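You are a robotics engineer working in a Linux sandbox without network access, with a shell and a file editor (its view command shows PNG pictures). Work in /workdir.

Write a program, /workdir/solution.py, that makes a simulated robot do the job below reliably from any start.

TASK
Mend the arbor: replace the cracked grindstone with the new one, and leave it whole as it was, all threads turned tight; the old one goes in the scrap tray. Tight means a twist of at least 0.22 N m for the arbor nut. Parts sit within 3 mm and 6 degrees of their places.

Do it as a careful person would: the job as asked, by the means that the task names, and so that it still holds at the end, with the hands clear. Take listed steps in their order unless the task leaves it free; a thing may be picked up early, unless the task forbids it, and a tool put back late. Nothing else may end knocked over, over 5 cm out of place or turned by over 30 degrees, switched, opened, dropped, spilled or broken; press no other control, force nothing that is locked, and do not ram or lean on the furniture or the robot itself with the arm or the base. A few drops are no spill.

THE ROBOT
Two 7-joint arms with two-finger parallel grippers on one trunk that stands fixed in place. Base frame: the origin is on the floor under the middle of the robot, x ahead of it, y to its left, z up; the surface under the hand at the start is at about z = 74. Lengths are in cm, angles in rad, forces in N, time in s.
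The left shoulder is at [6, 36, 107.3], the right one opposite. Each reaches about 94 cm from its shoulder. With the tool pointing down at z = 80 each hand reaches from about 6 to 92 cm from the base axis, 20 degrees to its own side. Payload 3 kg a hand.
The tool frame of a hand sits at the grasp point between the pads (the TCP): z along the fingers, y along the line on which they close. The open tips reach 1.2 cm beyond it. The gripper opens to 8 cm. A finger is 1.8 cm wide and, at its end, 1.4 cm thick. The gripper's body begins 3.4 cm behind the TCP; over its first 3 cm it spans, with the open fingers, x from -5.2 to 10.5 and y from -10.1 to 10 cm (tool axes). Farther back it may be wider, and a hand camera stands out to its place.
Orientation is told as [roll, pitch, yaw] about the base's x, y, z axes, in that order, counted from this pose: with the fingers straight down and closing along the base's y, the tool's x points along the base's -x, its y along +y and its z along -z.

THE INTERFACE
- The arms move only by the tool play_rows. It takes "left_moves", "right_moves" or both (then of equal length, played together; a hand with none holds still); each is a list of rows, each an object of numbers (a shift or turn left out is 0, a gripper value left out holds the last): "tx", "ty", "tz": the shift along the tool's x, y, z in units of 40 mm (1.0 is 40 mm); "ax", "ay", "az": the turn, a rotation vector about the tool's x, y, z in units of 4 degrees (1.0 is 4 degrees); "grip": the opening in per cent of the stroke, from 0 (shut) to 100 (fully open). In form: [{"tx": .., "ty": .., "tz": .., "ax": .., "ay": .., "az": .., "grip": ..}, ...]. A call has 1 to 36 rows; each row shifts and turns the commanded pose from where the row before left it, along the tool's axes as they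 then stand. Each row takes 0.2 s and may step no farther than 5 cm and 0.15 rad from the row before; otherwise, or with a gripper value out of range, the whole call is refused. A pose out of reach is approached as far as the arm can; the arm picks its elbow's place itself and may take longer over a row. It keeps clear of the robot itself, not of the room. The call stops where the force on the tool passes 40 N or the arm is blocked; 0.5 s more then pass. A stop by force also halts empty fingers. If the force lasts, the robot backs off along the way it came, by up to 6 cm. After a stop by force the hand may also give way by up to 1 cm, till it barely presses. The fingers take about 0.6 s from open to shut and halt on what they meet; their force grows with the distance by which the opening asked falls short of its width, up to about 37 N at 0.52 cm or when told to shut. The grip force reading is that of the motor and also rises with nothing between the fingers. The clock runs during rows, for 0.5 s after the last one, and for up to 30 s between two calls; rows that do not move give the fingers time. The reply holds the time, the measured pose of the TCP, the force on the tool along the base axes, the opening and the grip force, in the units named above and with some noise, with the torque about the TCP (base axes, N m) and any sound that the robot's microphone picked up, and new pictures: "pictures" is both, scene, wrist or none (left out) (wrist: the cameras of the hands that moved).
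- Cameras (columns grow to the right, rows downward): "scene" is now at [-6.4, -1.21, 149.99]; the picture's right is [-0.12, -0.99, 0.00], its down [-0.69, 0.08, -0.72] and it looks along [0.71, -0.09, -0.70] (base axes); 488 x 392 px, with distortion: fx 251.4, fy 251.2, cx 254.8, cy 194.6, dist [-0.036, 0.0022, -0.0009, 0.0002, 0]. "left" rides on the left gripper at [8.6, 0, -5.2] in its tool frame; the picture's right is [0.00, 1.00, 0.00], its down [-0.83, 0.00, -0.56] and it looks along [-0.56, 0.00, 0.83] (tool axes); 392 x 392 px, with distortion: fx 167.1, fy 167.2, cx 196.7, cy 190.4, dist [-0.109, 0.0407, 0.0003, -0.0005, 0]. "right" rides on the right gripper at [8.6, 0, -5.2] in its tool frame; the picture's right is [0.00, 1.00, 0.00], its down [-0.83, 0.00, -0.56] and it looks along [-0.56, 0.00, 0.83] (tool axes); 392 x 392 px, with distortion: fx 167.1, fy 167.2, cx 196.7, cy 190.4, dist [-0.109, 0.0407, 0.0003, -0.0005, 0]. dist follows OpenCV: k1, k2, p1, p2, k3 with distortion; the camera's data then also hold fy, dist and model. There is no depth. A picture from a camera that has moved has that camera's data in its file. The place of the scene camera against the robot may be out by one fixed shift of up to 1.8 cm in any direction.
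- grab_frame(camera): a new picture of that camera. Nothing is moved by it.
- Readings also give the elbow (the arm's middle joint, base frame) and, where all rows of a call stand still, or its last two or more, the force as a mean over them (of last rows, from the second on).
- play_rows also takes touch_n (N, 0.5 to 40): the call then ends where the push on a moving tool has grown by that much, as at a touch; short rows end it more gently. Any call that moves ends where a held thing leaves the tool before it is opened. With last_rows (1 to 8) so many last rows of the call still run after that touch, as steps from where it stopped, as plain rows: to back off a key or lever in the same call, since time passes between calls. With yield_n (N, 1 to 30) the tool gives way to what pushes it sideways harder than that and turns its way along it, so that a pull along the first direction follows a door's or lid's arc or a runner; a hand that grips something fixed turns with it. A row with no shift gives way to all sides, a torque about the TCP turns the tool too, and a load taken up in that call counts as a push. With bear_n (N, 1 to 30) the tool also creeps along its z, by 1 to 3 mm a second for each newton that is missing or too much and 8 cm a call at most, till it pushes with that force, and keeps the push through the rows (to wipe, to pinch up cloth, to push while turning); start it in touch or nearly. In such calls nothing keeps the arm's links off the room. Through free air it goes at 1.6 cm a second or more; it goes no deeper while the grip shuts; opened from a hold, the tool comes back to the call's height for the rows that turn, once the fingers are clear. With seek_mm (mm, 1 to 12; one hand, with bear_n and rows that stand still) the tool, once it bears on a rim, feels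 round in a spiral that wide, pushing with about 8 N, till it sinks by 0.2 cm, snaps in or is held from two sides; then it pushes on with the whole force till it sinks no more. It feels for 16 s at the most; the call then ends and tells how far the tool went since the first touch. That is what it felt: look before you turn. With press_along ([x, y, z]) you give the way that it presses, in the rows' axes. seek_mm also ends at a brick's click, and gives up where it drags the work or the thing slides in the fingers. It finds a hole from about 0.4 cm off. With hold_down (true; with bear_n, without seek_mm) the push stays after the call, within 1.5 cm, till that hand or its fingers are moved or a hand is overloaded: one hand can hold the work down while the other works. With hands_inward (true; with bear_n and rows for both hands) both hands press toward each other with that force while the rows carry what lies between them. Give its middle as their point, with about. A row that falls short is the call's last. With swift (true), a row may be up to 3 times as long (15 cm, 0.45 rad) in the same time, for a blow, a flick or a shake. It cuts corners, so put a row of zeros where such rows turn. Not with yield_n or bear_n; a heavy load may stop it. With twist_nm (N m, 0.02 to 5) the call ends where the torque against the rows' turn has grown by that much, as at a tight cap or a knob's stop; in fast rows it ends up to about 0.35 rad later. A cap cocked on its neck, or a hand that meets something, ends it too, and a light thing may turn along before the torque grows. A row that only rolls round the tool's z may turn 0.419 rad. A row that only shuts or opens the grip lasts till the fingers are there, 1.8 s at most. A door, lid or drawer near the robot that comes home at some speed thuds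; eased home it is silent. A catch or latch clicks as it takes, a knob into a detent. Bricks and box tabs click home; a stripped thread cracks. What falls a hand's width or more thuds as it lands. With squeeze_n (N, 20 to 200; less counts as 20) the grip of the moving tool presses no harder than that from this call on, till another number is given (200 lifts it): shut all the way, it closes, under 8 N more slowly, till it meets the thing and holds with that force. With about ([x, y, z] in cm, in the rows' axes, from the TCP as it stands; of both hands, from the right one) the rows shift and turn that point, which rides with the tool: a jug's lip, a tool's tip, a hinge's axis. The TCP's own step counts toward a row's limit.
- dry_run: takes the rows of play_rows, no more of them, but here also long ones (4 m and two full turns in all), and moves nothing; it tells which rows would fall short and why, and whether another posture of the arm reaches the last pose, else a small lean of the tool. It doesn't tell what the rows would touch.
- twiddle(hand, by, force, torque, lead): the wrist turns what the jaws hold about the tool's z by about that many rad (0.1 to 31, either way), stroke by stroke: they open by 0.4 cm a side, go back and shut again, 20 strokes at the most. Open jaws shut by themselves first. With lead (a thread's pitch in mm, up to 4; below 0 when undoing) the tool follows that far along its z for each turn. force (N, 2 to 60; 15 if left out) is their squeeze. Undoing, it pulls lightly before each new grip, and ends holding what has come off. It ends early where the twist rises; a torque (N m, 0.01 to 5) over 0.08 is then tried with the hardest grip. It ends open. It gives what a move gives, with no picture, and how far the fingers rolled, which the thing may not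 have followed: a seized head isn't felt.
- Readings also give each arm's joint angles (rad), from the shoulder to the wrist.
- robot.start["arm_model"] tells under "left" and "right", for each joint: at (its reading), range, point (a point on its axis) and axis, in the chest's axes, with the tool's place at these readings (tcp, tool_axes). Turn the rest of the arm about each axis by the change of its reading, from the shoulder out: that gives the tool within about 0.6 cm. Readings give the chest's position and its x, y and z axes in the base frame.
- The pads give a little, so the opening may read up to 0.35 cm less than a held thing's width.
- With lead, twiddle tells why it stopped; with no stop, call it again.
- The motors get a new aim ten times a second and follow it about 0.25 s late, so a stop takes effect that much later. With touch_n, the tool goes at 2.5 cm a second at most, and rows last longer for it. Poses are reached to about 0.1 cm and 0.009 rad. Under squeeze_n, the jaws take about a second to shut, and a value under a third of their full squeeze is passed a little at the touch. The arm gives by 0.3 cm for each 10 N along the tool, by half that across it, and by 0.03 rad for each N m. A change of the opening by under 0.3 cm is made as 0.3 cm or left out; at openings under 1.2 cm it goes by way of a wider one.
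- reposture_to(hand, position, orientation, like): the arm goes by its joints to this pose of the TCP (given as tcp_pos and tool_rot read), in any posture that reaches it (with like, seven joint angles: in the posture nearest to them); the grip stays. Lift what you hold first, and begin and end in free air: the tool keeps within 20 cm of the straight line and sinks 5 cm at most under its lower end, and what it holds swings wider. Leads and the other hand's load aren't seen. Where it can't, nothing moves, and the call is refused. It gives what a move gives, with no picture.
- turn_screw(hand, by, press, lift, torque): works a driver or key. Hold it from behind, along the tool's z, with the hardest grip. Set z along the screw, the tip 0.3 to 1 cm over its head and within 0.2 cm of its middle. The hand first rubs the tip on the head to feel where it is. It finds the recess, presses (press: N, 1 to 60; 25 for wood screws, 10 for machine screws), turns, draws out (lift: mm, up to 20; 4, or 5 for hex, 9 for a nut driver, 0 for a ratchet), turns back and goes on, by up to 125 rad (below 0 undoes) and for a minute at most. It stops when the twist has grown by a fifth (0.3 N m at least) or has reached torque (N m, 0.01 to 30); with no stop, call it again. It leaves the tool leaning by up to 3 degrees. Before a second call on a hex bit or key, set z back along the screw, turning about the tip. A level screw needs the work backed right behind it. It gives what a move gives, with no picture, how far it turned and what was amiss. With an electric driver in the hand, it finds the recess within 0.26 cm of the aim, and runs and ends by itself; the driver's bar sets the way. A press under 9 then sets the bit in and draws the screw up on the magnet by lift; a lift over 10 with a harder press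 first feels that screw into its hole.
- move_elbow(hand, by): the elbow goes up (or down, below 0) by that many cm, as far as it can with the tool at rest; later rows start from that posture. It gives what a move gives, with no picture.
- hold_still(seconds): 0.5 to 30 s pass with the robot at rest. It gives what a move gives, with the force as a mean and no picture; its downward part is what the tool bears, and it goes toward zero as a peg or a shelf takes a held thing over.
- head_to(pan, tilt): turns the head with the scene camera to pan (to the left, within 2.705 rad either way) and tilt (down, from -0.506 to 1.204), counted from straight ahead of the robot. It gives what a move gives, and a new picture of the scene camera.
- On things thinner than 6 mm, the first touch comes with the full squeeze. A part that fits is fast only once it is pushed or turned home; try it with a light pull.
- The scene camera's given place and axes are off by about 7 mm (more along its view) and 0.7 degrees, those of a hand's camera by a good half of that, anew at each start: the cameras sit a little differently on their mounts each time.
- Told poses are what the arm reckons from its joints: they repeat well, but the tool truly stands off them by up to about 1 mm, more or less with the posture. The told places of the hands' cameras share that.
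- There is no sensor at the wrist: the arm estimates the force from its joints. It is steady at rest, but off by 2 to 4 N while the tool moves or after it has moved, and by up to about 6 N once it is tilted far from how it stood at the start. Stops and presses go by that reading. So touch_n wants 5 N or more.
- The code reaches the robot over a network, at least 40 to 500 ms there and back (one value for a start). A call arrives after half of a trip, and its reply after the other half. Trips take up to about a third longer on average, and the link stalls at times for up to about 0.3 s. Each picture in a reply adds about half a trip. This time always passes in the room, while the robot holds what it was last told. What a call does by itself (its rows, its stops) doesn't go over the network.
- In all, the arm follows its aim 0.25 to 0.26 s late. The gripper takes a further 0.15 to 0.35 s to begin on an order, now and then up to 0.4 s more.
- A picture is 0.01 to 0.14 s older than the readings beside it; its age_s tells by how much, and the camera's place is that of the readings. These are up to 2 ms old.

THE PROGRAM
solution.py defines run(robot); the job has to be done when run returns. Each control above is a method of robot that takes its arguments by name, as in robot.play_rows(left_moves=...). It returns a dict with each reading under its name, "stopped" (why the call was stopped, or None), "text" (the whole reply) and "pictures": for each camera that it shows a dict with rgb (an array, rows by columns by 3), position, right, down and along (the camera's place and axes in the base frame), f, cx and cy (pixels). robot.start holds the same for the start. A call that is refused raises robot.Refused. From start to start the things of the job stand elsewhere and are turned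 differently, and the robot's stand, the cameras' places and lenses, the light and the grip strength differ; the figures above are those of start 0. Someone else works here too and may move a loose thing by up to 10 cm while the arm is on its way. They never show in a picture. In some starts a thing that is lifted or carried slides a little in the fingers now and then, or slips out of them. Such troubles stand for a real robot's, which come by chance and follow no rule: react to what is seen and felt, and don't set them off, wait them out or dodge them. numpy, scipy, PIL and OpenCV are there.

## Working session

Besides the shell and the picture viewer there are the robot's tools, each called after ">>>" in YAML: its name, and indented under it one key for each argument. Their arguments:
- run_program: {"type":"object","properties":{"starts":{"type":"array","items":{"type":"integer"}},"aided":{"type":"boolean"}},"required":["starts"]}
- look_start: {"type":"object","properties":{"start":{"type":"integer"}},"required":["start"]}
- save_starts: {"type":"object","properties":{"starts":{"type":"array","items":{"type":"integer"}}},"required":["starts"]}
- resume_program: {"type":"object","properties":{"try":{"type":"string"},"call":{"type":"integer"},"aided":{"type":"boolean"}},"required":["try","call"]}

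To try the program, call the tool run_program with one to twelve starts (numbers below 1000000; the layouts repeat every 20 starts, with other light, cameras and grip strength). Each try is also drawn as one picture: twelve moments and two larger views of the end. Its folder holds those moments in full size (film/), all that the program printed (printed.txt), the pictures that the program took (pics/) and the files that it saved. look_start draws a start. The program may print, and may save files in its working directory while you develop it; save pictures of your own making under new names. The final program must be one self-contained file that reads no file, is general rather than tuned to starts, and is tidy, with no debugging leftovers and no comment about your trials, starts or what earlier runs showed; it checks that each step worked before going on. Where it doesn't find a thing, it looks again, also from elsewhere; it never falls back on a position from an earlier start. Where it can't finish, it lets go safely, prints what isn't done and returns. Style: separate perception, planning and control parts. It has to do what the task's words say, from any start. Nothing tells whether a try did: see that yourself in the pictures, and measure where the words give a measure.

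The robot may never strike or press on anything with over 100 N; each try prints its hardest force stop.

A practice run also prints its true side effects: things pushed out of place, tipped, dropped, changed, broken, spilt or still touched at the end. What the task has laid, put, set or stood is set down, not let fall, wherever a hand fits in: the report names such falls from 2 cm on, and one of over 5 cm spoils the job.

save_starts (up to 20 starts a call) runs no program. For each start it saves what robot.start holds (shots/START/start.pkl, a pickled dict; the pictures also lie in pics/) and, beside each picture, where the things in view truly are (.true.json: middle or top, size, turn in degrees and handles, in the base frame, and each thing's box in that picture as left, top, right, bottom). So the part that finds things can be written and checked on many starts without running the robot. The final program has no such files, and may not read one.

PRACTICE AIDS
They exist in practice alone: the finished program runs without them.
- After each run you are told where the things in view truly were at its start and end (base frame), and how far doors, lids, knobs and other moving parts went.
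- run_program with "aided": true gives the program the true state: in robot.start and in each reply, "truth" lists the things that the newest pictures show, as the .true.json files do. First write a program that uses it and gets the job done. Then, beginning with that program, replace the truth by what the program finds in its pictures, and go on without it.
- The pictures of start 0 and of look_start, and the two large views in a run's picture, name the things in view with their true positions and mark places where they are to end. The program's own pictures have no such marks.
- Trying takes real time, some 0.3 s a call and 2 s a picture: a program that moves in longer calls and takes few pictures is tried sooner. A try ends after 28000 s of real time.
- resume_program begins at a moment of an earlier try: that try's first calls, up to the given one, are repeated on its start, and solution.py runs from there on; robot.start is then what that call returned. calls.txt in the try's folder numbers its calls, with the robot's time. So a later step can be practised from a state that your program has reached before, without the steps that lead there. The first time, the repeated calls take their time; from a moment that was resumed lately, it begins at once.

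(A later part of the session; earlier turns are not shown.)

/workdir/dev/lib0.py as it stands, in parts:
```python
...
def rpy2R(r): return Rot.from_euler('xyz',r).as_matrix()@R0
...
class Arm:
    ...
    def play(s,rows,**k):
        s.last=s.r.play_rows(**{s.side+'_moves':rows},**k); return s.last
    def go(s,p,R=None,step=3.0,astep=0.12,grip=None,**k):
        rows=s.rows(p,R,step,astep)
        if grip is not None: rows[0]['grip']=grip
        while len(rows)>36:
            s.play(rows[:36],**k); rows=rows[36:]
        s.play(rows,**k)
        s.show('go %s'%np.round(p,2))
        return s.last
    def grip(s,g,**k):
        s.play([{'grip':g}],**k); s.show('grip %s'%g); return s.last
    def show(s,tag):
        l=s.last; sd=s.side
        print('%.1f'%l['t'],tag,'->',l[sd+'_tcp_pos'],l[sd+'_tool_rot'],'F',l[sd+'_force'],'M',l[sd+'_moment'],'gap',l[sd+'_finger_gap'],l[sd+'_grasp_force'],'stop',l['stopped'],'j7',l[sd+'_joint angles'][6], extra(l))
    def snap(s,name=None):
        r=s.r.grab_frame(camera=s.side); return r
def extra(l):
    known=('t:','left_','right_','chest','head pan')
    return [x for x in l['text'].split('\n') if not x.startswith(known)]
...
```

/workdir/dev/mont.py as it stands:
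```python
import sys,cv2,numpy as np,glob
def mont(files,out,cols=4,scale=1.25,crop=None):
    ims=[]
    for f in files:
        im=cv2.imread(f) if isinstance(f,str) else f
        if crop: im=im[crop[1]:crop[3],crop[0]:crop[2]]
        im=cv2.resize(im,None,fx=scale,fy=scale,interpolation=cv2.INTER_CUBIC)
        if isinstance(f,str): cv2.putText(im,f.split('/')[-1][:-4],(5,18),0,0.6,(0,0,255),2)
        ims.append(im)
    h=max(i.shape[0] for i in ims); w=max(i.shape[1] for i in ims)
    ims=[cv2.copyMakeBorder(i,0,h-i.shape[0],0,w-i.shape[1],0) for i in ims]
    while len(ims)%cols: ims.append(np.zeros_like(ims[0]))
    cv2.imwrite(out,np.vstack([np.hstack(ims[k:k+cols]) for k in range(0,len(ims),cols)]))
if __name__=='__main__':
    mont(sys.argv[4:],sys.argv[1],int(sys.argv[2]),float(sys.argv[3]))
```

```bash
cd /workdir; grep -v -e 'new grind' -e 'steel fl' -e 'spacer' -e 'cracked' runs/003_start0/printed.txt | cut -c1-260; cat runs/003_start0/calls.txt | tail -14; python3 dev/mont.py view/m.png 4 1.25 $(ls runs/003_start0/pics/*right.png | tail -n +2 | sed -n '1,2p;5,6p;8,11p')
```

```text
2.3 go [ 45  35 112] -> [44.96, 35.01, 112.02] [-0.004, 0.0, 0.0] F [-1.1, -0.3, 1.3] M [0.03, -0.05, 0.03] gap 8.0 0.1 stop None j7 0.058 ["left joints allow a turn about the tool's z of: [4.712, -2.967]"]
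5.2 go [ 71.5 -11.   95. ] -> [71.48, -10.96, 94.91] [0.0, 0.004, -0.002] F [-3.4, 0.7, -2.4] M [-0.17, -0.33, 0.07] gap 5.6 0.1 stop None j7 0.435 ["right joints allow a turn about the tool's z of: [1.745, -4.363]"]
7.0 go [ 71.5 -11.   86.7] -> [71.6, -10.99, 86.83] [-0.002, -0.005, 0.005] F [-0.7, 0.2, 0.1] M [0.04, -0.15, 0.03] gap 5.6 0.0 stop None j7 0.442 ["right joints allow a turn about the tool's z of: [2.094, -4.538]"]
7.8 go [ 71.5 -11.   86.7] -> [71.48, -11.09, 86.73] [0.0, 0.003, -0.003] F [0.1, 0.5, -0.9] M [-0.03, 0.06, -0.02] gap 5.6 0.0 stop None j7 0.445 ["right joints allow a turn about the tool's z of: [2.094, -4.538]"]
       arbor nut [71.5, -11.0, 86.4] -90.0 0 [85.7, 87.2]
9.6 grip 0 -> [71.48, -11.12, 86.73] [0.0, 0.003, -0.003] F [-0.9, -2.3, -0.3] M [0.21, 0.04, -0.06] gap 3.33 28.5 stop None j7 0.445 ["right joints allow a turn about the tool's z of: [2.094, -4.538]"]
       arbor nut [71.5, -11.0, 86.4] -90.0 0 [85.7, 87.2]
11.1 turn -> [71.48, -11.12, 86.74] [0.0, 0.004, 0.555] F [-3.6, -1.3, 1.6] M [-0.09, -0.17, 0.04] gap 3.33 28.3 stop None j7 -0.065 ["right joints allow a turn about the tool's z of: [2.618, -3.84]"]
       arbor nut [71.5, -11.0, 86.5] -58.0 0 [85.7, 87.2]
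12.5 turn -> [71.48, -11.11, 86.75] [0.002, 0.002, 1.112] F [-2.7, -3.9, 0.8] M [0.11, -0.11, 0.18] gap 3.33 28.3 stop None j7 -0.578 ["right joints allow a turn about the tool's z of: [3.142, -3.316]"]
       arbor nut [71.5, -11.0, 86.5] -26.0 0 [85.7, 87.2]
13.9 turn -> [71.48, -11.11, 86.76] [0.002, 0.002, 1.672] F [-2.8, -3.7, 1.1] M [-0.02, -0.06, 0.01] gap 3.33 28.4 stop None j7 -1.089 ["right joints allow a turn about the tool's z of: [3.84, -2.793]"]
       arbor nut [71.5, -11.0, 86.5] 6.0 0 [85.7, 87.2]
15.4 grip 60 -> [71.47, -11.1, 86.76] [0.002, 0.002, 1.672] F [-0.6, -0.2, -1.9] M [-0.02, -0.04, 0.05] gap 4.83 0.0 stop None j7 -1.089 ["right joints allow a turn about the tool's z of: [3.84, -2.793]"]
18.8 go [ 71.5 -11.   86.7] -> [71.49, -10.94, 86.69] [0.002, 0.002, -0.002] F [-1.3, -1.5, -3.3] M [0.07, -0.14, -0.02] gap 4.83 0.2 stop None j7 0.435 ["right joints allow a turn about the tool's z of: [2.094, -4.538]"]
44.2 twiddle -> [71.51, -11.08, 86.85] [-0.004, -0.003, -3.138] F [-1.7, -1.0, -2.1] M [0.05, -0.19, -0.01] gap 5.15 0.0 stop None j7 -2.478 ['fingers rolled: -6.283', 'strokes: 3']
       arbor nut [71.5, -11.0, 86.6] 6.0 0 [85.9, 87.4]
78.7 twiddle -> [71.47, -11.09, 86.95] [0.004, -0.001, -3.136] F [-0.9, -1.7, -2.3] M [0.23, -0.14, -0.02] gap 5.15 0.1 stop None j7 -2.494 ['fingers rolled: -6.283', 'strokes: 3']
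       arbor nut [71.5, -11.0, 86.8] 7.0 0 [86.0, 87.5]
112.9 twiddle -> [71.46, -11.12, 87.15] [0.0, 0.007, -3.138] F [-2.1, -1.3, -2.0] M [0.17, -0.28, -0.09] gap 5.15 0.1 stop None j7 -2.499 ['fingers rolled: -6.283', 'strokes: 3']
       arbor nut [71.5, -11.0, 86.9] 7.0 0 [86.2, 87.7]
147.8 twiddle -> [71.48, -11.09, 87.31] [-0.007, 0.009, -3.136] F [-1.1, 0.0, 0.3] M [0.05, -0.22, 0.01] gap 5.15 0.1 stop None j7 -2.51 ['fingers rolled: -6.283', 'strokes: 3']
       arbor nut [71.5, -11.0, 87.1] 7.0 0 [86.3, 87.8]
183.4 twiddle -> [71.46, -11.12, 87.47] [-0.01, 0.007, -3.14] F [-1.7, -1.0, -1.9] M [0.06, -0.24, 0.16] gap 5.15 0.0 stop None j7 -2.51 ['fingers rolled: -6.283', 'strokes: 3']
       arbor nut [71.5, -11.0, 87.2] 7.0 0 [86.5, 88.0]
202.4 twiddle -> [71.46, -11.04, 88.01] [-0.003, 0.014, -2.265] F [-0.9, 1.1, -3.5] M [-0.14, -0.13, -0.1] gap 3.36 18.3 stop it has come off its thread and is still held j7 -3.323 ['fingers rolled: -4.014', 'strokes: 2', 'stopped: it has come off its thread a
       arbor nut [71.5, -11.0, 87.7] -123.0 1 [87.0, 88.5]
14 15.4 s play_rows
15 18.8 s play_rows
16 44.2 s twiddle
17 44.2 s grab_frame
18 78.7 s twiddle
19 78.8 s grab_frame
20 112.9 s twiddle
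21 113.0 s grab_frame
22 147.8 s twiddle
23 147.9 s grab_frame
24 183.4 s twiddle
25 183.5 s grab_frame
26 202.4 s twiddle
27 202.4 s grab_frame
```

View /workdir/view/m.png

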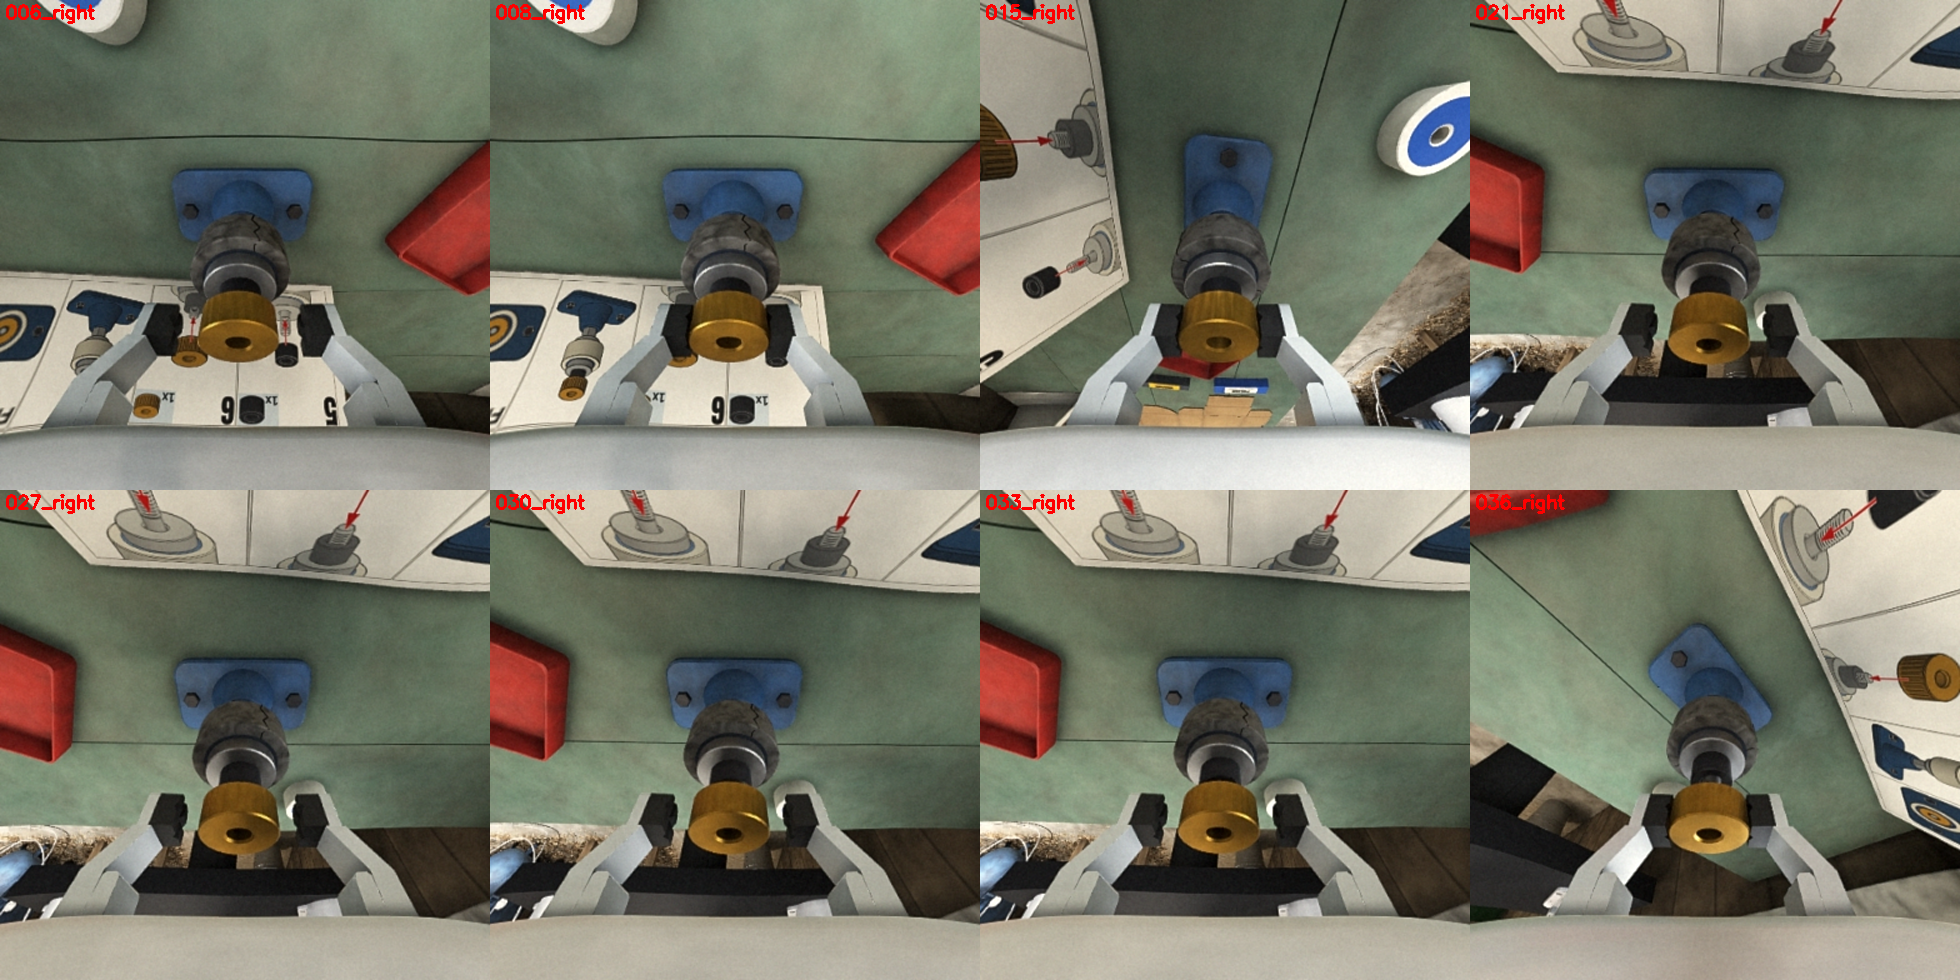

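```bash
cd /workdir; cat >> dev/lib0.py <<'EOF'
def tr(l,names=('arbor nut','spacer sleeve','steel flange','cracked grindstone','new grindstone')):
    if isinstance(names,str): names=(names,)
    for t in l['truth']:
        if t['name'] in names: print('      ',t['name'],t['centre'],t['yaw'],t['tilt'],t['foot_top_z'])
EOF
sed -i "s/    known=('t:','left_','right_','chest','head pan')/    known=('t:','left_','right_','chest','head pan','right joints','left joints')/" dev/lib0.py
cat > dev/e3.py <<'EOF'
def run(robot):
    A=Arm(robot,'right')
    c=np.array([71.5,-11,0]); D=rpy2R([0,0,0])
    A.go(c+[0,0,92],step=1.5); A.go(c+[0,0,92],D); A.snap()
    for k in range(3): A.play([{}]); A.show('zero')
    for k in range(4): A.play([{'tx':0.0125}]); A.show('tx .5mm')
    for k in range(4): A.play([{'tx':-0.0125},{},{}]); A.show('tx -.5mm')
    for k in range(3): A.play([{'ty':0.005}]); A.show('ty .2mm')
    for k in range(3): A.play([{'ty':0.5}]); A.show('ty 2cm')
    for k in range(3): A.play([{'ty':-0.5},{},{},{}]); A.show('ty -2cm')
    A.last=robot.hold_still(seconds=2); A.show('hold')
    for k in range(4): A.go(c+[0,0,92],D)
    park={'arbor nut':[58,-32],'spacer sleeve':[66,-36],'steel flange':[50,-36]}
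    A.go(park['arbor nut']+[92]); A.go(park['arbor nut']+[76.3]); A.snap()
    A.go(park['arbor nut']+[74.3],step=0.15,touch_n=6); tr(A.snap(),'arbor nut')
    A.grip(65); A.go(park['arbor nut']+[80]); tr(A.snap(),'arbor nut'); A.go(park['arbor nut']+[92])
    for name,z in (('spacer sleeve',85.7),('steel flange',84.8)):
        A.go(c+[0,0,92],D,grip=70); A.snap(); A.go(c+[0,0,z],D,step=1.5); A.snap()
        A.grip(0,squeeze_n=25); tr(A.snap(),name)
        A.go(c+[0,0,90],D,step=0.5); tr(A.snap(),name)
        A.go(park[name]+[90]); A.go(park[name]+[76.3]); A.snap()
        A.go(park[name]+[74.3],step=0.15,touch_n=6); tr(A.snap(),name)
        A.grip(70); A.go(park[name]+[80]); tr(A.snap(),name); A.go(park[name]+[92])
    name='cracked grindstone'
    A.go(c+[0,0,92],D,grip=100); A.snap(); A.go(c+[0,0,83.6],D,step=1.5); A.snap()
    A.grip(0,squeeze_n=40); tr(A.snap(),name)
    A.go(c+[0,0,92],D,step=0.5); tr(A.snap(),name)
    A.go([64,2,92]);A.go([64,2,77.3]);A.go([64,2,76],step=0.15,touch_n=6);A.grip(100);A.go([64,2,82]);tr(A.snap(),name);A.go([64,2,92])
    A.go(c+[0,0,92],D); A.snap(); A.go(c+[0,0,88],D); A.snap(); A.go(c+[-4,0,87],D); A.snap()
    A.go(c+[-4,0,92],D)
    print(robot.dry_run(right_moves=[{'tx':-3.0,'ty':6.0}])['text'])
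    print(robot.dry_run(right_moves=[{'tx':1.0,'ty':1.0}]))
EOF
cat dev/lib0.py dev/e3.py > solution.py
```

```text
(no output)
```

>>> resume_program:
  try: "003_start0"
  call: 26
  aided: true

```text
start 0: the program ran to its end; ended at 353 s after 115 calls; force stops 0; side effects: none; picture: runs/004_start0/film.png
truly, at the start (base frame, cm): new grindstone middle [57.0, -19.3, 75.2], turned 134.0 degrees; steel flange middle [71.5, -11.0, 83.8], turned -90.0 degrees; spacer sleeve middle [71.5, -11.0, 85.0], turned -90.0 degrees; arbor nut middle [71.5, -11.0, 86.4], turned -90.0 degrees; cracked grindstone middle [71.5, -11.0, 82.1], turned -90.0 degrees; arbor tray top [73.0, 12.2, 74.4], turned -118.0 degrees; polish bar middle [64.0, 28.5, 74.8], turned 3.0 degrees; scrap tray middle [73.0, 12.2, 75.5], turned -118.0 degrees; dressing stick middle [79.5, 28.5, 74.8], turned -4.0 degrees; brown mailer right inner wall middle [64.8, 40.6, 74.1], turned to 0.0 degrees (shut 90.0, open 0.0); brown mailer right wall top middle [64.8, 44.5, 74.1], turned to 0.0 degrees (shut 90.0, open 0.0)
truly, at the end (base frame, cm): new grindstone middle [57.0, -19.3, 75.2], turned 134.0 degrees; steel flange middle [71.5, -11.0, 83.8], turned -90.0 degrees; spacer sleeve middle [71.5, -11.0, 85.0], turned -90.0 degrees; arbor nut middle [63.0, -3.4, 74.7], turned -155.0 degrees; cracked grindstone middle [71.5, -11.0, 82.1], turned -90.0 degrees; arbor tray top [73.0, 12.2, 74.4], turned -118.0 degrees; scrap tray middle [73.0, 12.2, 75.5], turned -118.0 degrees; polish bar middle [64.0, 28.5, 74.8], turned 3.0 degrees; dressing stick middle [79.5, 28.5, 74.8], turned -4.0 degrees; leaflet middle [90.3, -21.8, 87.3], turned -93.0 degrees;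 brown mailer right front ear middle [55.3, 49.9, 74.1], turned to -0.0 degrees (shut 90.0, open 0.0); brown mailer right inner wall middle [64.8, 40.6, 74.1], turned to 0.0 degrees (shut 90.0, open 0.0); brown mailer right wall top middle [64.8, 44.5, 74.1], turned to 0.0 degrees (shut 90.0, open 0.0)
truly, parts that move: brown mailer right inner wall turns from 90 (shut) to 0 (open) degrees: 0 at the start, 0 to 0 on the way, 0 at the end; brown mailer right wall top turns from 90 (shut) to 0 (open) degrees: 0 at the start, 0 to 0 on the way, 0 at the end; brown mailer right front ear turns from 90 (shut) to 0 (open) degrees: -0 at the start, -0 to -0 on the way, -0 at the end; brown mailer right outer wall turns from 90 (shut) to 0 (open) degrees: -0 at the start, -0 to -0 on the way, -0 at the end
, 'stops so far: 31']
right hand would fall short: row 1 (row 1: joint 7 at its end (1 is at the shoulder); short by 26.7 cm and 0.0 rad; no clear posture reaches the last pose from here)
{'stopped': None, 'text': 'right hand would fall short: row 1 (row 1: joint 7 at its end (1 is at the shoulder); short by 5.4 cm and 0.0 rad; another posture of the arm reaches the last pose)', 'right hand would fall short': 'row 1 (row 1: joint 7 at its end (1 is at the shoulder); short by 5.4 cm and 0.0 rad; another posture of the arm reaches the last pose)', 'truth': [{'name': 'new grindstone', 'centre': [57.0, -19.3, 75.2], 'size': [5.6, 5.6, 2.5], 'yaw': 134.0, 'tilt': 0, 'foot_top_z': [74.0, 76.5]}, {'name': 'steel flange', 'centre': [71.5, -11.0, 83.8], 'size': [3.8, 3.8, 0.9], 'yaw': -90.0, 'tilt': 0, 'foot_top_z': [83.4, 84.3]}, {'name': 'spacer sleeve', 'centre': [71.5, -11.0, 85.0], 'size': [2.2, 2.2, 1.4], 'yaw': -90.0, 'tilt': 0, 'foot_top_z': [84.3, 85.7]}, {'name': 'arbor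 nut', 'centre': [63.0, -3.4, 74.7], 'size': [3.4, 3.4, 1.5], 'yaw': -155.0, 'tilt': 0, 'foot_top_z': [74.0, 75.5]}, {'name': 'cracked grindstone', 'centre': [71.5, -11.0, 82.1], 'size': [5.6, 5.6, 2.5], 'yaw': -90.0, 'tilt': 0, 'foot_top_z': [80.9, 83.4]}, {'name': 'arbor tray', 'top': [73.0, 12.2, 74.4], 'size': [12.4, 11.4], 'yaw': -118.0}, {'name': 'scrap tray', 'centre': [73.0, 12.2, 75.5], 'size': [13.0, 12.0, 3.0], 'yaw': -118.0, 'tilt': 0, 'foot_top_z': [74.0, 77.0]}, {'name': 'polish bar', 'centre': [64.0, 28.5, 74.8], 'size': [11.0, 3.6, 1.7], 'yaw': 3.0, 'tilt': 0, 'foot_top_z': [74.0, 75.7]}, {'name': 'dressing stick', 'centre': [79.5, 28.5, 74.8], 'size': [10.0, 2.5, 1.7], 'yaw': -4.0, 'tilt': 0, 'foot_top_z': [74.0, 75.7]}, {'name': 'leaflet', 'centre': [90.3, -21.8, 87.3], 'size': [42.0, 19.3, 26.5], 'yaw': -93.0, 'tilt': 0, 'foot_top_z': [74.0, 100.5]}, {'name': 'brown mailer right front ear', 'centre': [55.3, 49.9, 74.1], 'handles': [[55.7, 47.8, 74.1]], 'moves': 'turns', 'axis': [-1.0, 0.0, 0.0], 'pivot': [55.1, 52.5, 74.1], 'now': -0.0, 'shut_open': [90.0, 0.0]}, {'name': 'brown mailer right inner wall', 'centre': [64.8, 40.6, 74.1], 'handles': [[64.8, 37.8, 74.1]], 'moves': 'turns', 'axis': [-1.0, 0.0, 0.0], 'pivot': [64.8, 44.2, 74.1], 'now': 0.0, 'shut_open': [90.0, 0.0]}, {'name': 'brown mailer right wall top', 'centre': [64.8, 44.5, 74.1], 'moves': 'turns', 'axis': [-1.0, 0.0, 0.0], 'pivot': [64.8, 44.9, 74.1], 'now': 0.0, 'shut_open': [90.0, 0.0]}], 'pictures': {}}
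```

```bash
cd /workdir; cut -c1-330 runs/004_start0/printed.txt | head -34
```

```text
203.5 go [ 71.5 -11.   92. ] -> [71.54, -11.04, 92.07] [-0.005, 0.012, -2.265] F [-0.3, 0.2, -4.3] M [-0.09, -0.15, -0.03] gap 3.33 29.1 stop None j7 -3.342 []
206.8 go [ 71.5 -11.   92. ] -> [71.28, -8.23, 92.25] [0.003, 0.012, -1.67] F [-1.1, -2.6, -2.5] M [0.15, -0.28, 0.03] gap 3.33 29.3 stop stopped in row 7 (right hand): the arm was blocked (upper arm on something outside); the commanded pose is now the measured one j7 -3.644 ['right hand out of reach, approached as far as the ar
207.7 zero -> [71.28, -8.23, 92.26] [0.003, 0.012, -1.67] F [-1.0, -2.7, -2.6] M [0.17, -0.25, 0.03] gap 3.33 28.6 stop None j7 -3.644 ['hardest press of base, trunk or arm so far: 112 N', 'stops so far: 1']
208.4 zero -> [71.28, -8.23, 92.26] [0.003, 0.012, -1.67] F [-1.0, -2.7, -2.6] M [0.17, -0.26, 0.04] gap 3.33 29.3 stop None j7 -3.644 ['hardest press of base, trunk or arm so far: 112 N', 'stops so far: 1']
209.2 zero -> [71.28, -8.23, 92.26] [0.003, 0.012, -1.67] F [-1.0, -2.5, -2.5] M [0.16, -0.26, 0.03] gap 3.33 29.7 stop None j7 -3.644 ['hardest press of base, trunk or arm so far: 112 N', 'stops so far: 1']
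209.9 tx .5mm -> [71.27, -8.13, 92.22] [0.003, 0.012, -1.67] F [-1.9, -3.5, -1.3] M [0.34, -0.32, 0.09] gap 3.33 29.3 stop None j7 -3.643 ['hardest press of base, trunk or arm so far: 112 N', 'stops so far: 1']
210.7 tx .5mm -> [71.27, -8.12, 92.22] [0.003, 0.012, -1.67] F [-1.9, -3.4, -1.4] M [0.33, -0.31, 0.09] gap 3.33 29.0 stop None j7 -3.643 ['hardest press of base, trunk or arm so far: 112 N', 'stops so far: 1']
211.5 tx .5mm -> [71.27, -8.12, 92.22] [0.003, 0.012, -1.67] F [-1.8, -3.4, -1.5] M [0.34, -0.3, 0.07] gap 3.33 29.3 stop None j7 -3.643 ['hardest press of base, trunk or arm so far: 112 N', 'stops so far: 1']
212.2 tx .5mm -> [71.32, -8.02, 92.26] [0.003, 0.012, -1.67] F [-3.3, -3.0, -1.6] M [0.36, -0.46, 0.03] gap 3.33 29.3 stop None j7 -3.644 ['hardest press of base, trunk or arm so far: 112 N', 'stops so far: 1']
213.4 tx -.5mm -> [71.31, -8.01, 92.24] [0.003, 0.012, -1.67] F [-3.3, -3.1, -1.6] M [0.37, -0.46, 0.03] gap 3.33 29.4 stop None j7 -3.644 ['hardest press of base, trunk or arm so far: 112 N', 'stops so far: 1']
214.5 tx -.5mm -> [71.29, -8.12, 92.23] [0.003, 0.012, -1.67] F [-3.1, 0.2, -1.3] M [0.03, -0.41, 0.06] gap 3.33 29.2 stop None j7 -3.644 ['hardest press of base, trunk or arm so far: 112 N', 'stops so far: 1']
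215.7 tx -.5mm -> [71.29, -8.12, 92.23] [0.003, 0.012, -1.67] F [-3.0, 0.2, -1.4] M [0.02, -0.41, 0.05] gap 3.33 29.3 stop None j7 -3.644 ['hardest press of base, trunk or arm so far: 112 N', 'stops so far: 1']
216.8 tx -.5mm -> [71.27, -8.24, 92.27] [0.003, 0.012, -1.67] F [-3.6, -0.3, -1.9] M [0.05, -0.43, 0.02] gap 3.33 29.0 stop None j7 -3.644 ['hardest press of base, trunk or arm so far: 112 N', 'stops so far: 1']
217.6 ty .2mm -> [71.27, -8.24, 92.27] [0.003, 0.012, -1.67] F [-3.6, -0.3, -1.8] M [0.07, -0.42, 0.01] gap 3.33 29.3 stop None j7 -3.644 ['hardest press of base, trunk or arm so far: 112 N', 'stops so far: 1']
218.4 ty .2mm -> [71.28, -8.23, 92.28] [0.004, 0.014, -1.67] F [-2.2, 0.4, -2.2] M [-0.11, -0.33, -0.13] gap 3.33 29.5 stop None j7 -3.643 ['hardest press of base, trunk or arm so far: 112 N', 'stops so far: 1']
219.1 ty .2mm -> [71.27, -8.24, 92.28] [0.003, 0.012, -1.67] F [-2.1, 0.5, -2.1] M [-0.11, -0.32, -0.12] gap 3.33 29.2 stop None j7 -3.643 ['hardest press of base, trunk or arm so far: 112 N', 'stops so far: 1']
219.9 ty 2cm -> [71.57, -8.25, 92.23] [0.003, 0.012, -1.67] F [-2.2, -1.8, -2.0] M [0.12, -0.35, 0.03] gap 3.33 29.5 stop None j7 -3.646 ['right hand out of reach, approached as far as the arm can: row 1 (row 1: joint 7 at its end (1 is at the shoulder); short by 1.8 cm and 0.0 rad)', 'hardest press of base, trunk or arm so far:
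220.6 ty 2cm -> [71.63, -8.37, 92.21] [0.003, 0.012, -1.679] F [-1.3, 0.6, 0.3] M [-0.13, -0.2, -0.02] gap 3.33 29.4 stop None j7 -3.639 ['right hand out of reach, approached as far as the arm can: row 1 (row 1: joint 7 at its end (1 is at the shoulder); short by 1.8 cm and 0.0 rad)', 'hardest press of base, trunk or arm so far:
221.4 ty 2cm -> [71.82, -8.49, 92.18] [0.003, 0.012, -1.679] F [-1.4, -0.8, -0.3] M [0.01, -0.25, 0.11] gap 3.33 28.6 stop None j7 -3.646 ['right hand out of reach, approached as far as the arm can: row 1 (row 1: joint 7 at its end (1 is at the shoulder); short by 1.9 cm and 0.0 rad)', 'hardest press of base, trunk or arm so far
222.8 ty -2cm -> [69.84, -8.23, 92.2] [0.003, 0.012, -1.679] F [-0.3, -0.5, -3.2] M [0.01, -0.2, 0.04] gap 3.33 29.4 stop None j7 -3.599 ['the right upper arm leant on something, up to 13 N', 'hardest press of base, trunk or arm so far: 112 N', 'stops so far: 1']
224.4 ty -2cm -> [69.64, -6.7, 92.16] [0.003, 0.012, -1.679] F [-1.4, -0.5, -1.1] M [0.01, -0.31, 0.02] gap 3.33 29.1 stop stopped in row 2 (right hand): the arm was blocked; the commanded pose is now the measured one j7 -3.587 ['the right upper arm leant on something, up to 39 N', 'hardest press of base, trunk or arm so far: 11
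225.5 ty -2cm -> [67.72, -6.37, 92.1] [0.009, 0.012, -1.675] F [1.0, -0.5, -2.2] M [0.09, -0.04, -0.03] gap 3.33 28.8 stop stopped in row 3 (right hand): the arm was blocked (upper arm on something outside); the commanded pose is now the measured one j7 -3.541 ['the right upper arm leant on something, up to 14 N', 'hardest press
228.0 hold -> [67.72, -6.38, 92.11] [0.009, 0.012, -1.675] F [0.7, -0.4, -2.1] M [0.1, -0.08, -0.01] gap 3.33 29.6 stop None j7 -3.541 ['the right upper arm leant on something, up to 14 N', 'hardest press of base, trunk or arm so far: 112 N', 'stops so far: 3']
228.9 go [ 71.5 -11.   92. ] -> [67.84, -6.49, 92.16] [0.009, 0.011, -1.623] F [-1.6, 0.2, -2.0] M [-0.08, -0.31, 0.07] gap 3.33 29.5 stop stopped in row 2 (right hand): the arm was blocked; the commanded pose is now the measured one j7 -3.599 ['right hand out of reach, approached as far as the arm can: row 2 (row 2: joint 7 at 
229.9 go [ 71.5 -11.   92. ] -> [67.9, -6.54, 92.24] [0.007, 0.014, -1.59] F [-2.4, 0.6, -2.5] M [0.02, -0.34, 0.03] gap 3.33 29.5 stop stopped in row 2 (right hand): the arm was blocked; the commanded pose is now the measured one j7 -3.632 ['right hand out of reach, approached as far as the arm can: row 1 (row 1: joint 7 at its
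230.6 go [ 71.5 -11.   92. ] -> [67.91, -6.53, 92.29] [0.005, 0.016, -1.581] F [-3.0, -1.3, -1.8] M [0.18, -0.47, 0.04] gap 3.33 29.3 stop None j7 -3.641 ['right hand out of reach, approached as far as the arm can: row 1 (row 1: joint 7 at its end (1 is at the shoulder); short by 0.4 cm and 0.105 rad)', 'hardest press of base, t
231.4 go [ 71.5 -11.   92. ] -> [67.9, -6.53, 92.3] [0.007, 0.015, -1.581] F [-3.0, -1.1, -1.8] M [0.18, -0.46, 0.01] gap 3.33 29.1 stop None j7 -3.641 ['right hand out of reach, approached as far as the arm can: row 1 (row 1: joint 7 at its end (1 is at the shoulder); short by 0.4 cm and 0.105 rad)', 'hardest press of base, tru
232.2 go [ 58 -32  92] -> [67.73, -6.42, 92.24] [0.005, 0.016, -1.581] F [-3.1, -1.1, -1.8] M [0.24, -0.48, 0.17] gap 3.33 29.3 stop stopped in row 2 (right hand): the arm was blocked (upper arm on something outside); the commanded pose is now the measured one j7 -3.637 ['the right upper arm leant on something, up to 29 N', 'har
233.0 go [ 58.  -32.   76.3] -> [67.48, -6.23, 92.16] [0.003, 0.014, -1.576] F [-3.0, -0.4, -2.7] M [0.19, -0.44, 0.14] gap 3.33 29.7 stop stopped in row 2 (right hand): the arm was blocked (upper arm on something outside); the commanded pose is now the measured one j7 -3.636 ['the right upper arm leant on something, up to 34 N'
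239.8 go [ 58.  -32.   74.3] -> [66.86, -5.73, 91.45] [0.005, 0.012, -1.576] F [-2.1, -2.2, -2.3] M [0.25, -0.28, 0.03] gap 3.33 29.5 stop stopped in row 3 (right hand): the arm was blocked (upper arm on something outside); the commanded pose is now the measured one j7 -3.623 ['the right upper arm leant on something, up to 29 N'
       arbor nut [66.9, -5.8, 91.2] -84.0 1 [90.3, 92.0]
240.9 grip 65 -> [66.82, -5.7, 91.45] [0.005, 0.012, -1.574] F [-2.2, -2.5, -0.8] M [0.31, -0.27, 0.01] gap 5.25 0.0 stop None j7 -3.623 ['the right upper arm leant on something, up to 18 N', 'heard: thud', 'hardest press of base, trunk or arm so far: 112 N', 'stops so far: 14']
242.5 go [ 58 -32  80] -> [66.96, -4.49, 91.33] [0.003, 0.012, -1.572] F [-1.4, -2.4, -1.7] M [0.18, -0.22, 0.05] gap 5.25 0.0 stop stopped in row 2 (right hand): the arm was blocked (upper arm on something outside); the commanded pose is now the measured one j7 -3.625 ['the right upper arm leant on something, up to 35 N', 'hard
       arbor nut [63.0, -3.4, 74.7] -155.0 0 [74.0, 75.5]
```

View /workdir/runs/004_start0/film.png

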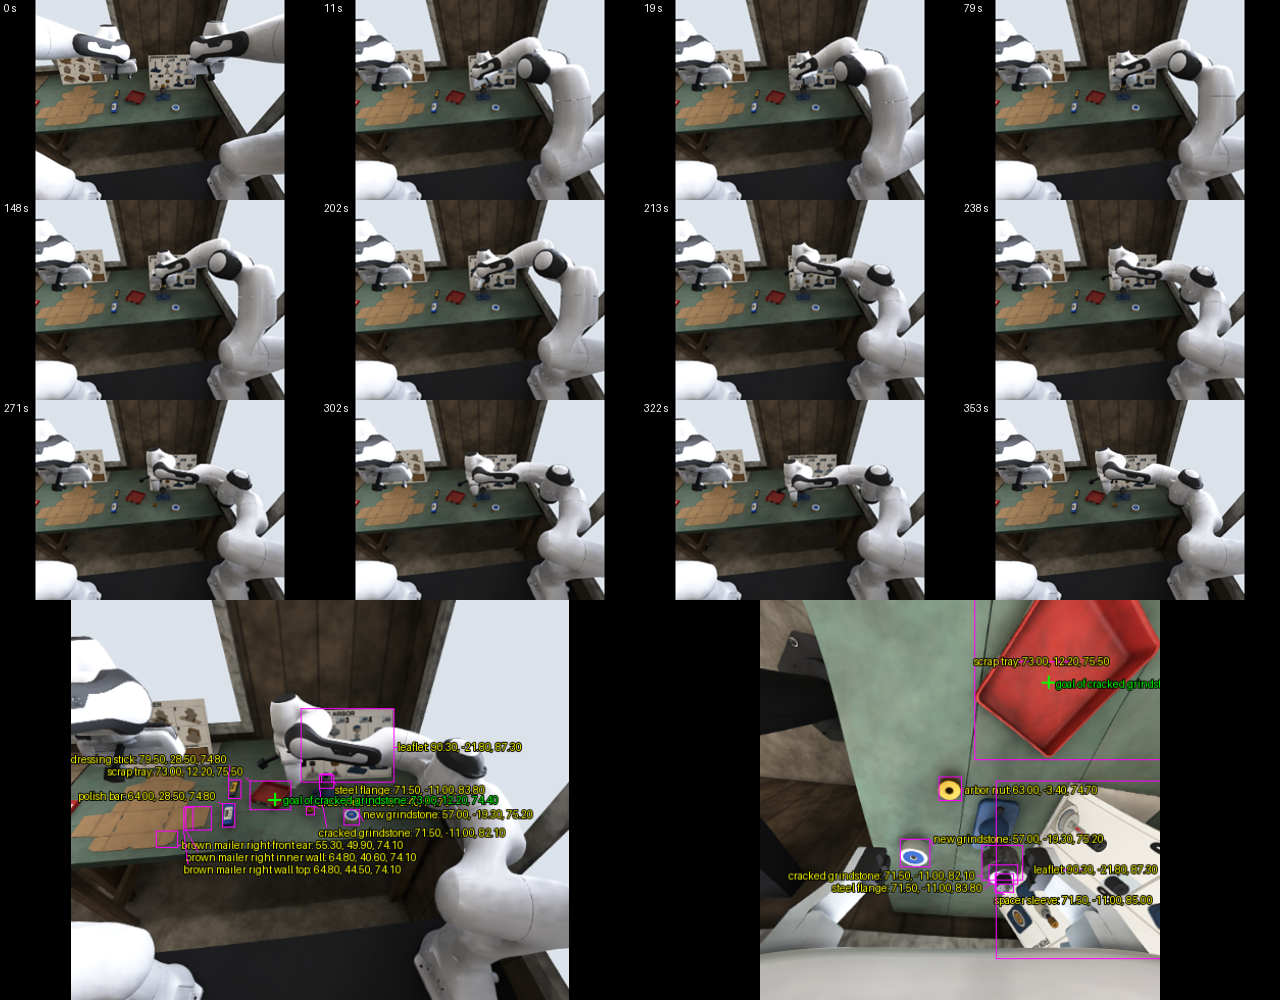

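```bash
cd /workdir; cat > dev/lib1.py <<'EOF'
import numpy as np, cv2, pickle, json
from scipy.spatial.transform import Rotation as Rot
R0=np.diag([-1.,1.,-1.])
def rpy2R(r): return Rot.from_euler('xyz',r).as_matrix()@R0
def ori(yaw,tilt=0): return rpy2R([0,-tilt,yaw])
class Arm:
    def __init__(s,robot,side):
        s.r=robot; s.side=side; s.last=robot.start; s.sync()
    def sync(s): s.cp=s.p; s.cR=s.R
    @property
    def p(s): return np.array(s.last[s.side+'_tcp_pos'],float)
    @property
    def R(s): return rpy2R(s.last[s.side+'_tool_rot'])
    def rows(s,p,R=None,step=3.0,astep=0.12,n=None):
        p0=s.cp; Ra=s.cR
        R=Ra if R is None else R
        d=np.array(p,float)-p0; w=Rot.from_matrix(Ra.T@R).as_rotvec()
        if n is None: n=int(max(1,np.ceil(np.linalg.norm(d)/step),np.ceil(np.linalg.norm(w)/astep)))
        out=[]
        for i in range(n):
            Ri=Ra@Rot.from_rotvec(w*i/n).as_matrix()
            t=Ri.T@d/n/4.0; a=np.degrees(w/n)/4
            out.append(dict(tx=t[0],ty=t[1],tz=t[2],ax=a[0],ay=a[1],az=a[2]))
        s.cp=np.array(p,float); s.cR=R
        return [{k:float(v) for k,v in r.items()} for r in out]
    def play(s,rows,**k):
        s.last=s.r.play_rows(**{s.side+'_moves':rows},**k)
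        if s.last['stopped'] or 'bear_n' in k or 'yield_n' in k: s.sync()
        if 'blocked' in s.last['text'] or 'leant' in s.last['text']: s.show('BLOCKED'); raise RuntimeError('blocked')
        return s.last
    def go(s,p,R=None,step=3.0,astep=0.12,grip=None,quiet=False,tail=0,**k):
        rows=s.rows(p,R,step,astep)+[{}]*tail
        if grip is not None: rows[0]['grip']=grip
        while len(rows)>36:
            s.play(rows[:36],**k); rows=rows[36:]
        s.play(rows,**k)
        if not quiet: s.show('go %s'%np.round(p,2))
        return s.last
    def grip(s,g,**k):
        s.play([{'grip':g}],**k); s.show('grip %s'%g); return s.last
    def show(s,tag):
        l=s.last; sd=s.side
        print('%.1f'%l['t'],tag,'->',l[sd+'_tcp_pos'],l[sd+'_tool_rot'],'F',l[sd+'_force'],'M',l[sd+'_moment'],'gap',l[sd+'_finger_gap'],l[sd+'_grasp_force'],'ey',l[sd+'_elbow'][1], extra(l))
    def snap(s,name=None):
        r=s.r.grab_frame(camera=s.side); return r
def extra(l):
    known=('t:','left_','right_','chest','head pan','right joints','left joints')
    return [x for x in l['text'].split('\n') if not x.startswith(known)] or ''
def truth(l,name):
    for t in l['truth']:
        if t['name']==name: return t
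def tr(l,names=('arbor nut','spacer sleeve','steel flange','cracked grindstone','new grindstone')):
    if isinstance(names,str): names=(names,)
    for t in l['truth']:
        if t['name'] in names: print('      ',t['name'],t['centre'],t['yaw'],t['tilt'],t['foot_top_z'])
EOF
cat > dev/e4.py <<'EOF'
def run(robot):
    A=Arm(robot,'right'); L=Arm(robot,'left')
    L.go([45,35,112])
    c=np.array([71.5,-11,0]); D=ori(0)
    A.go(c+[0,0,92],D,grip=70)
    for k in range(2): A.go(A.cp)
    for k in range(4): A.go(A.cp+[0.04,0,0])
    for k in range(4): A.go(A.cp+[-0.04,0,0],tail=2)
    for k in range(3): A.go(A.cp+[0,1,0])
    for k in range(3): A.go(A.cp+[0,-1,0],tail=2)
    for k in range(4): A.go(A.cp+(c+[0,0,92]-A.p)*0.7)
    A.go(c+[0,0,86.7],ori(-0.8),step=1.5)
    for k in range(22):
        z=A.p[2]
        A.last=robot.twiddle(hand='right',by=-2.4,force=20,lead=-1.5); A.show('twiddle'); A.sync()
        if 'come off' in A.last['text']: break
        A.go([c[0],c[1],A.p[2]],ori(-0.8),astep=0.14,quiet=True)
    tr(A.snap(),'arbor nut')
EOF
cat dev/lib1.py dev/e4.py > solution.py
```

```text
(no output)
```

>>> run_program:
  starts: [0]
  aided: true

```text
start 0: the program ran to its end; ended at 424 s after 68 calls; force stops 0; side effects: none; picture: runs/005_start0/film.png
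truly, at the start (base frame, cm): new grindstone middle [57.0, -19.3, 75.2], turned 134.0 degrees; steel flange middle [71.5, -11.0, 83.8], turned -90.0 degrees; spacer sleeve middle [71.5, -11.0, 85.0], turned -90.0 degrees; arbor nut middle [71.5, -11.0, 86.4], turned -90.0 degrees; cracked grindstone middle [71.5, -11.0, 82.1], turned -90.0 degrees; arbor tray top [73.0, 12.2, 74.4], turned -118.0 degrees; polish bar middle [64.0, 28.5, 74.8], turned 3.0 degrees; scrap tray middle [73.0, 12.2, 75.5], turned -118.0 degrees; dressing stick middle [79.5, 28.5, 74.8], turned -4.0 degrees; brown mailer right inner wall middle [64.8, 40.6, 74.1], turned to 0.0 degrees (shut 90.0, open 0.0); brown mailer right wall top middle [64.8, 44.5, 74.1], turned to 0.0 degrees (shut 90.0, open 0.0)
truly, at the end (base frame, cm): new grindstone middle [57.0, -19.3, 75.2], turned 134.0 degrees; steel flange middle [71.5, -11.0, 83.8], turned -90.0 degrees; spacer sleeve middle [71.5, -11.0, 85.0], turned -90.0 degrees; arbor nut middle [71.5, -11.0, 87.2], turned 39.0 degrees; cracked grindstone middle [71.5, -11.0, 82.1], turned -90.0 degrees; arbor tray top [73.0, 12.2, 74.4], turned -118.0 degrees; leaflet middle [90.3, -21.8, 87.3], turned -93.0 degrees; scrap tray middle [73.0, 12.2, 75.5], turned -118.0 degrees; brown mailer right front ear middle [55.3, 49.9, 74.1], turned to -0.0 degrees (shut 90.0, open 0.0); polish bar middle [64.0, 28.5, 74.8], turned 3.0 degrees; dressing stick middle [79.5, 28.5, 74.8], turned -4.0 degrees; brown mailer right inner wall middle [64.8, 40.6, 74.1], turned to 0.0 degrees (shut 90.0, open 0.0); brown mailer right wall top middle [64.8, 44.5, 74.1], turned to 0.0 degrees (shut 90.0, open 0.0); brown mailer right outer wall middle [64.8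, 48.5, 74.1], turned to -0.0 degrees (shut 90.0, open 0.0)
truly, parts that move: brown mailer right inner wall turns from 90 (shut) to 0 (open) degrees: 0 at the start, 0 to 0 on the way, 0 at the end; brown mailer right wall top turns from 90 (shut) to 0 (open) degrees: 0 at the start, 0 to 0 on the way, 0 at the end; brown mailer right front ear turns from 90 (shut) to 0 (open) degrees: -0 at the start, -0 to -0 on the way, -0 at the end; brown mailer right outer wall turns from 90 (shut) to 0 (open) degrees: -0 at the start, -0 to -0 on the way, -0 at the end
5, 0.2, -1.4] M [-0.03, -0.19, 0.0] gap 5.18 0.1 ey -31.19 ['fingers rolled: -2.409', 'strokes: 2']
157.1 twiddle -> [71.48, -11.14, 87.33] [0.0, -0.001, 1.601] F [-0.4, -0.2, -1.5] M [0.06, -0.08, 0.09] gap 5.15 0.1 ey -31.1 ['fingers rolled: -2.409', 'strokes: 2']
172.4 twiddle -> [71.49, -11.14, 87.38] [0.003, 0.0, 1.602] F [-2.3, 0.0, -1.9] M [0.03, -0.2, 0.06] gap 5.15 0.0 ey -31.02 ['fingers rolled: -2.409', 'strokes: 2']
187.3 twiddle -> [71.48, -11.22, 87.45] [0.005, 0.0, 1.6] F [-2.5, 0.2, -2.2] M [0.0, -0.35, 0.02] gap 5.18 0.0 ey -31.0 ['fingers rolled: -2.409', 'strokes: 2']
202.6 twiddle -> [71.48, -11.17, 87.48] [-0.002, -0.003, 1.601] F [-1.0, 1.3, -0.6] M [-0.12, -0.17, 0.21] gap 5.15 0.0 ey -31.0 ['fingers rolled: -2.409', 'strokes: 2']
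217.6 twiddle -> [71.49, -11.2, 87.52] [0.002, 0.002, 1.605] F [-1.8, -0.2, -0.8] M [0.12, -0.16, 0.11] gap 5.18 0.1 ey -30.9 ['fingers rolled: -2.409', 'strokes: 2']
233.5 twiddle -> [71.48, -11.14, 87.62] [-0.001, 0.002, 1.6] F [-2.4, 0.5, -0.8] M [-0.11, -0.25, 0.08] gap 5.15 0.1 ey -30.88 ['fingers rolled: -2.409', 'strokes: 2']
257.0 twiddle -> [71.48, -11.1, 87.7] [-0.002, -0.003, 1.579] F [-3.3, 0.6, -1.4] M [-0.05, -0.49, -0.08] gap 5.15 0.0 ey -30.89 ['fingers rolled: -2.409', 'strokes: 3']
280.1 twiddle -> [71.51, -11.11, 87.84] [0.002, -0.002, 1.574] F [-0.4, -0.8, -0.7] M [0.02, -0.21, 0.11] gap 5.15 0.0 ey -30.9 ['fingers rolled: -2.409', 'strokes: 3']
303.2 twiddle -> [71.45, -11.09, 87.86] [0.002, -0.002, 1.574] F [-2.5, -0.7, 0.4] M [0.13, -0.35, 0.06] gap 5.12 0.0 ey -30.81 ['fingers rolled: -2.409', 'strokes: 3']
326.7 twiddle -> [71.45, -11.01, 87.91] [0.002, 0.002, 1.578] F [-0.6, 0.2, -1.9] M [0.05, -0.21, 0.14] gap 5.12 0.1 ey -30.8 ['fingers rolled: -2.409', 'strokes: 3']
350.3 twiddle -> [71.49, -11.13, 87.98] [0.002, -0.003, 1.579] F [-1.8, 0.0, -1.4] M [0.17, -0.22, 0.03] gap 5.12 0.0 ey -30.9 ['fingers rolled: -2.409', 'strokes: 3']
373.5 twiddle -> [71.49, -11.09, 88.05] [0.002, -0.003, 1.585] F [-1.0, 0.3, 0.0] M [0.06, -0.22, 0.1] gap 5.12 0.1 ey -30.89 ['fingers rolled: -2.409', 'strokes: 3']
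396.8 twiddle -> [71.48, -11.1, 88.13] [0.002, 0.002, 1.576] F [-2.7, -1.1, 0.6] M [0.1, -0.42, 0.02] gap 5.12 0.0 ey -30.79 ['fingers rolled: -2.409', 'strokes: 3']
419.9 twiddle -> [71.46, -11.09, 88.23] [0.001, 0.003, 1.573] F [-1.7, -0.2, -1.5] M [0.11, -0.27, 0.1] gap 5.12 0.0 ey -30.79 ['fingers rolled: -2.409', 'strokes: 3']
       arbor nut [71.5, -11.0, 87.2] 39.0 0 [86.5, 88.0]
```

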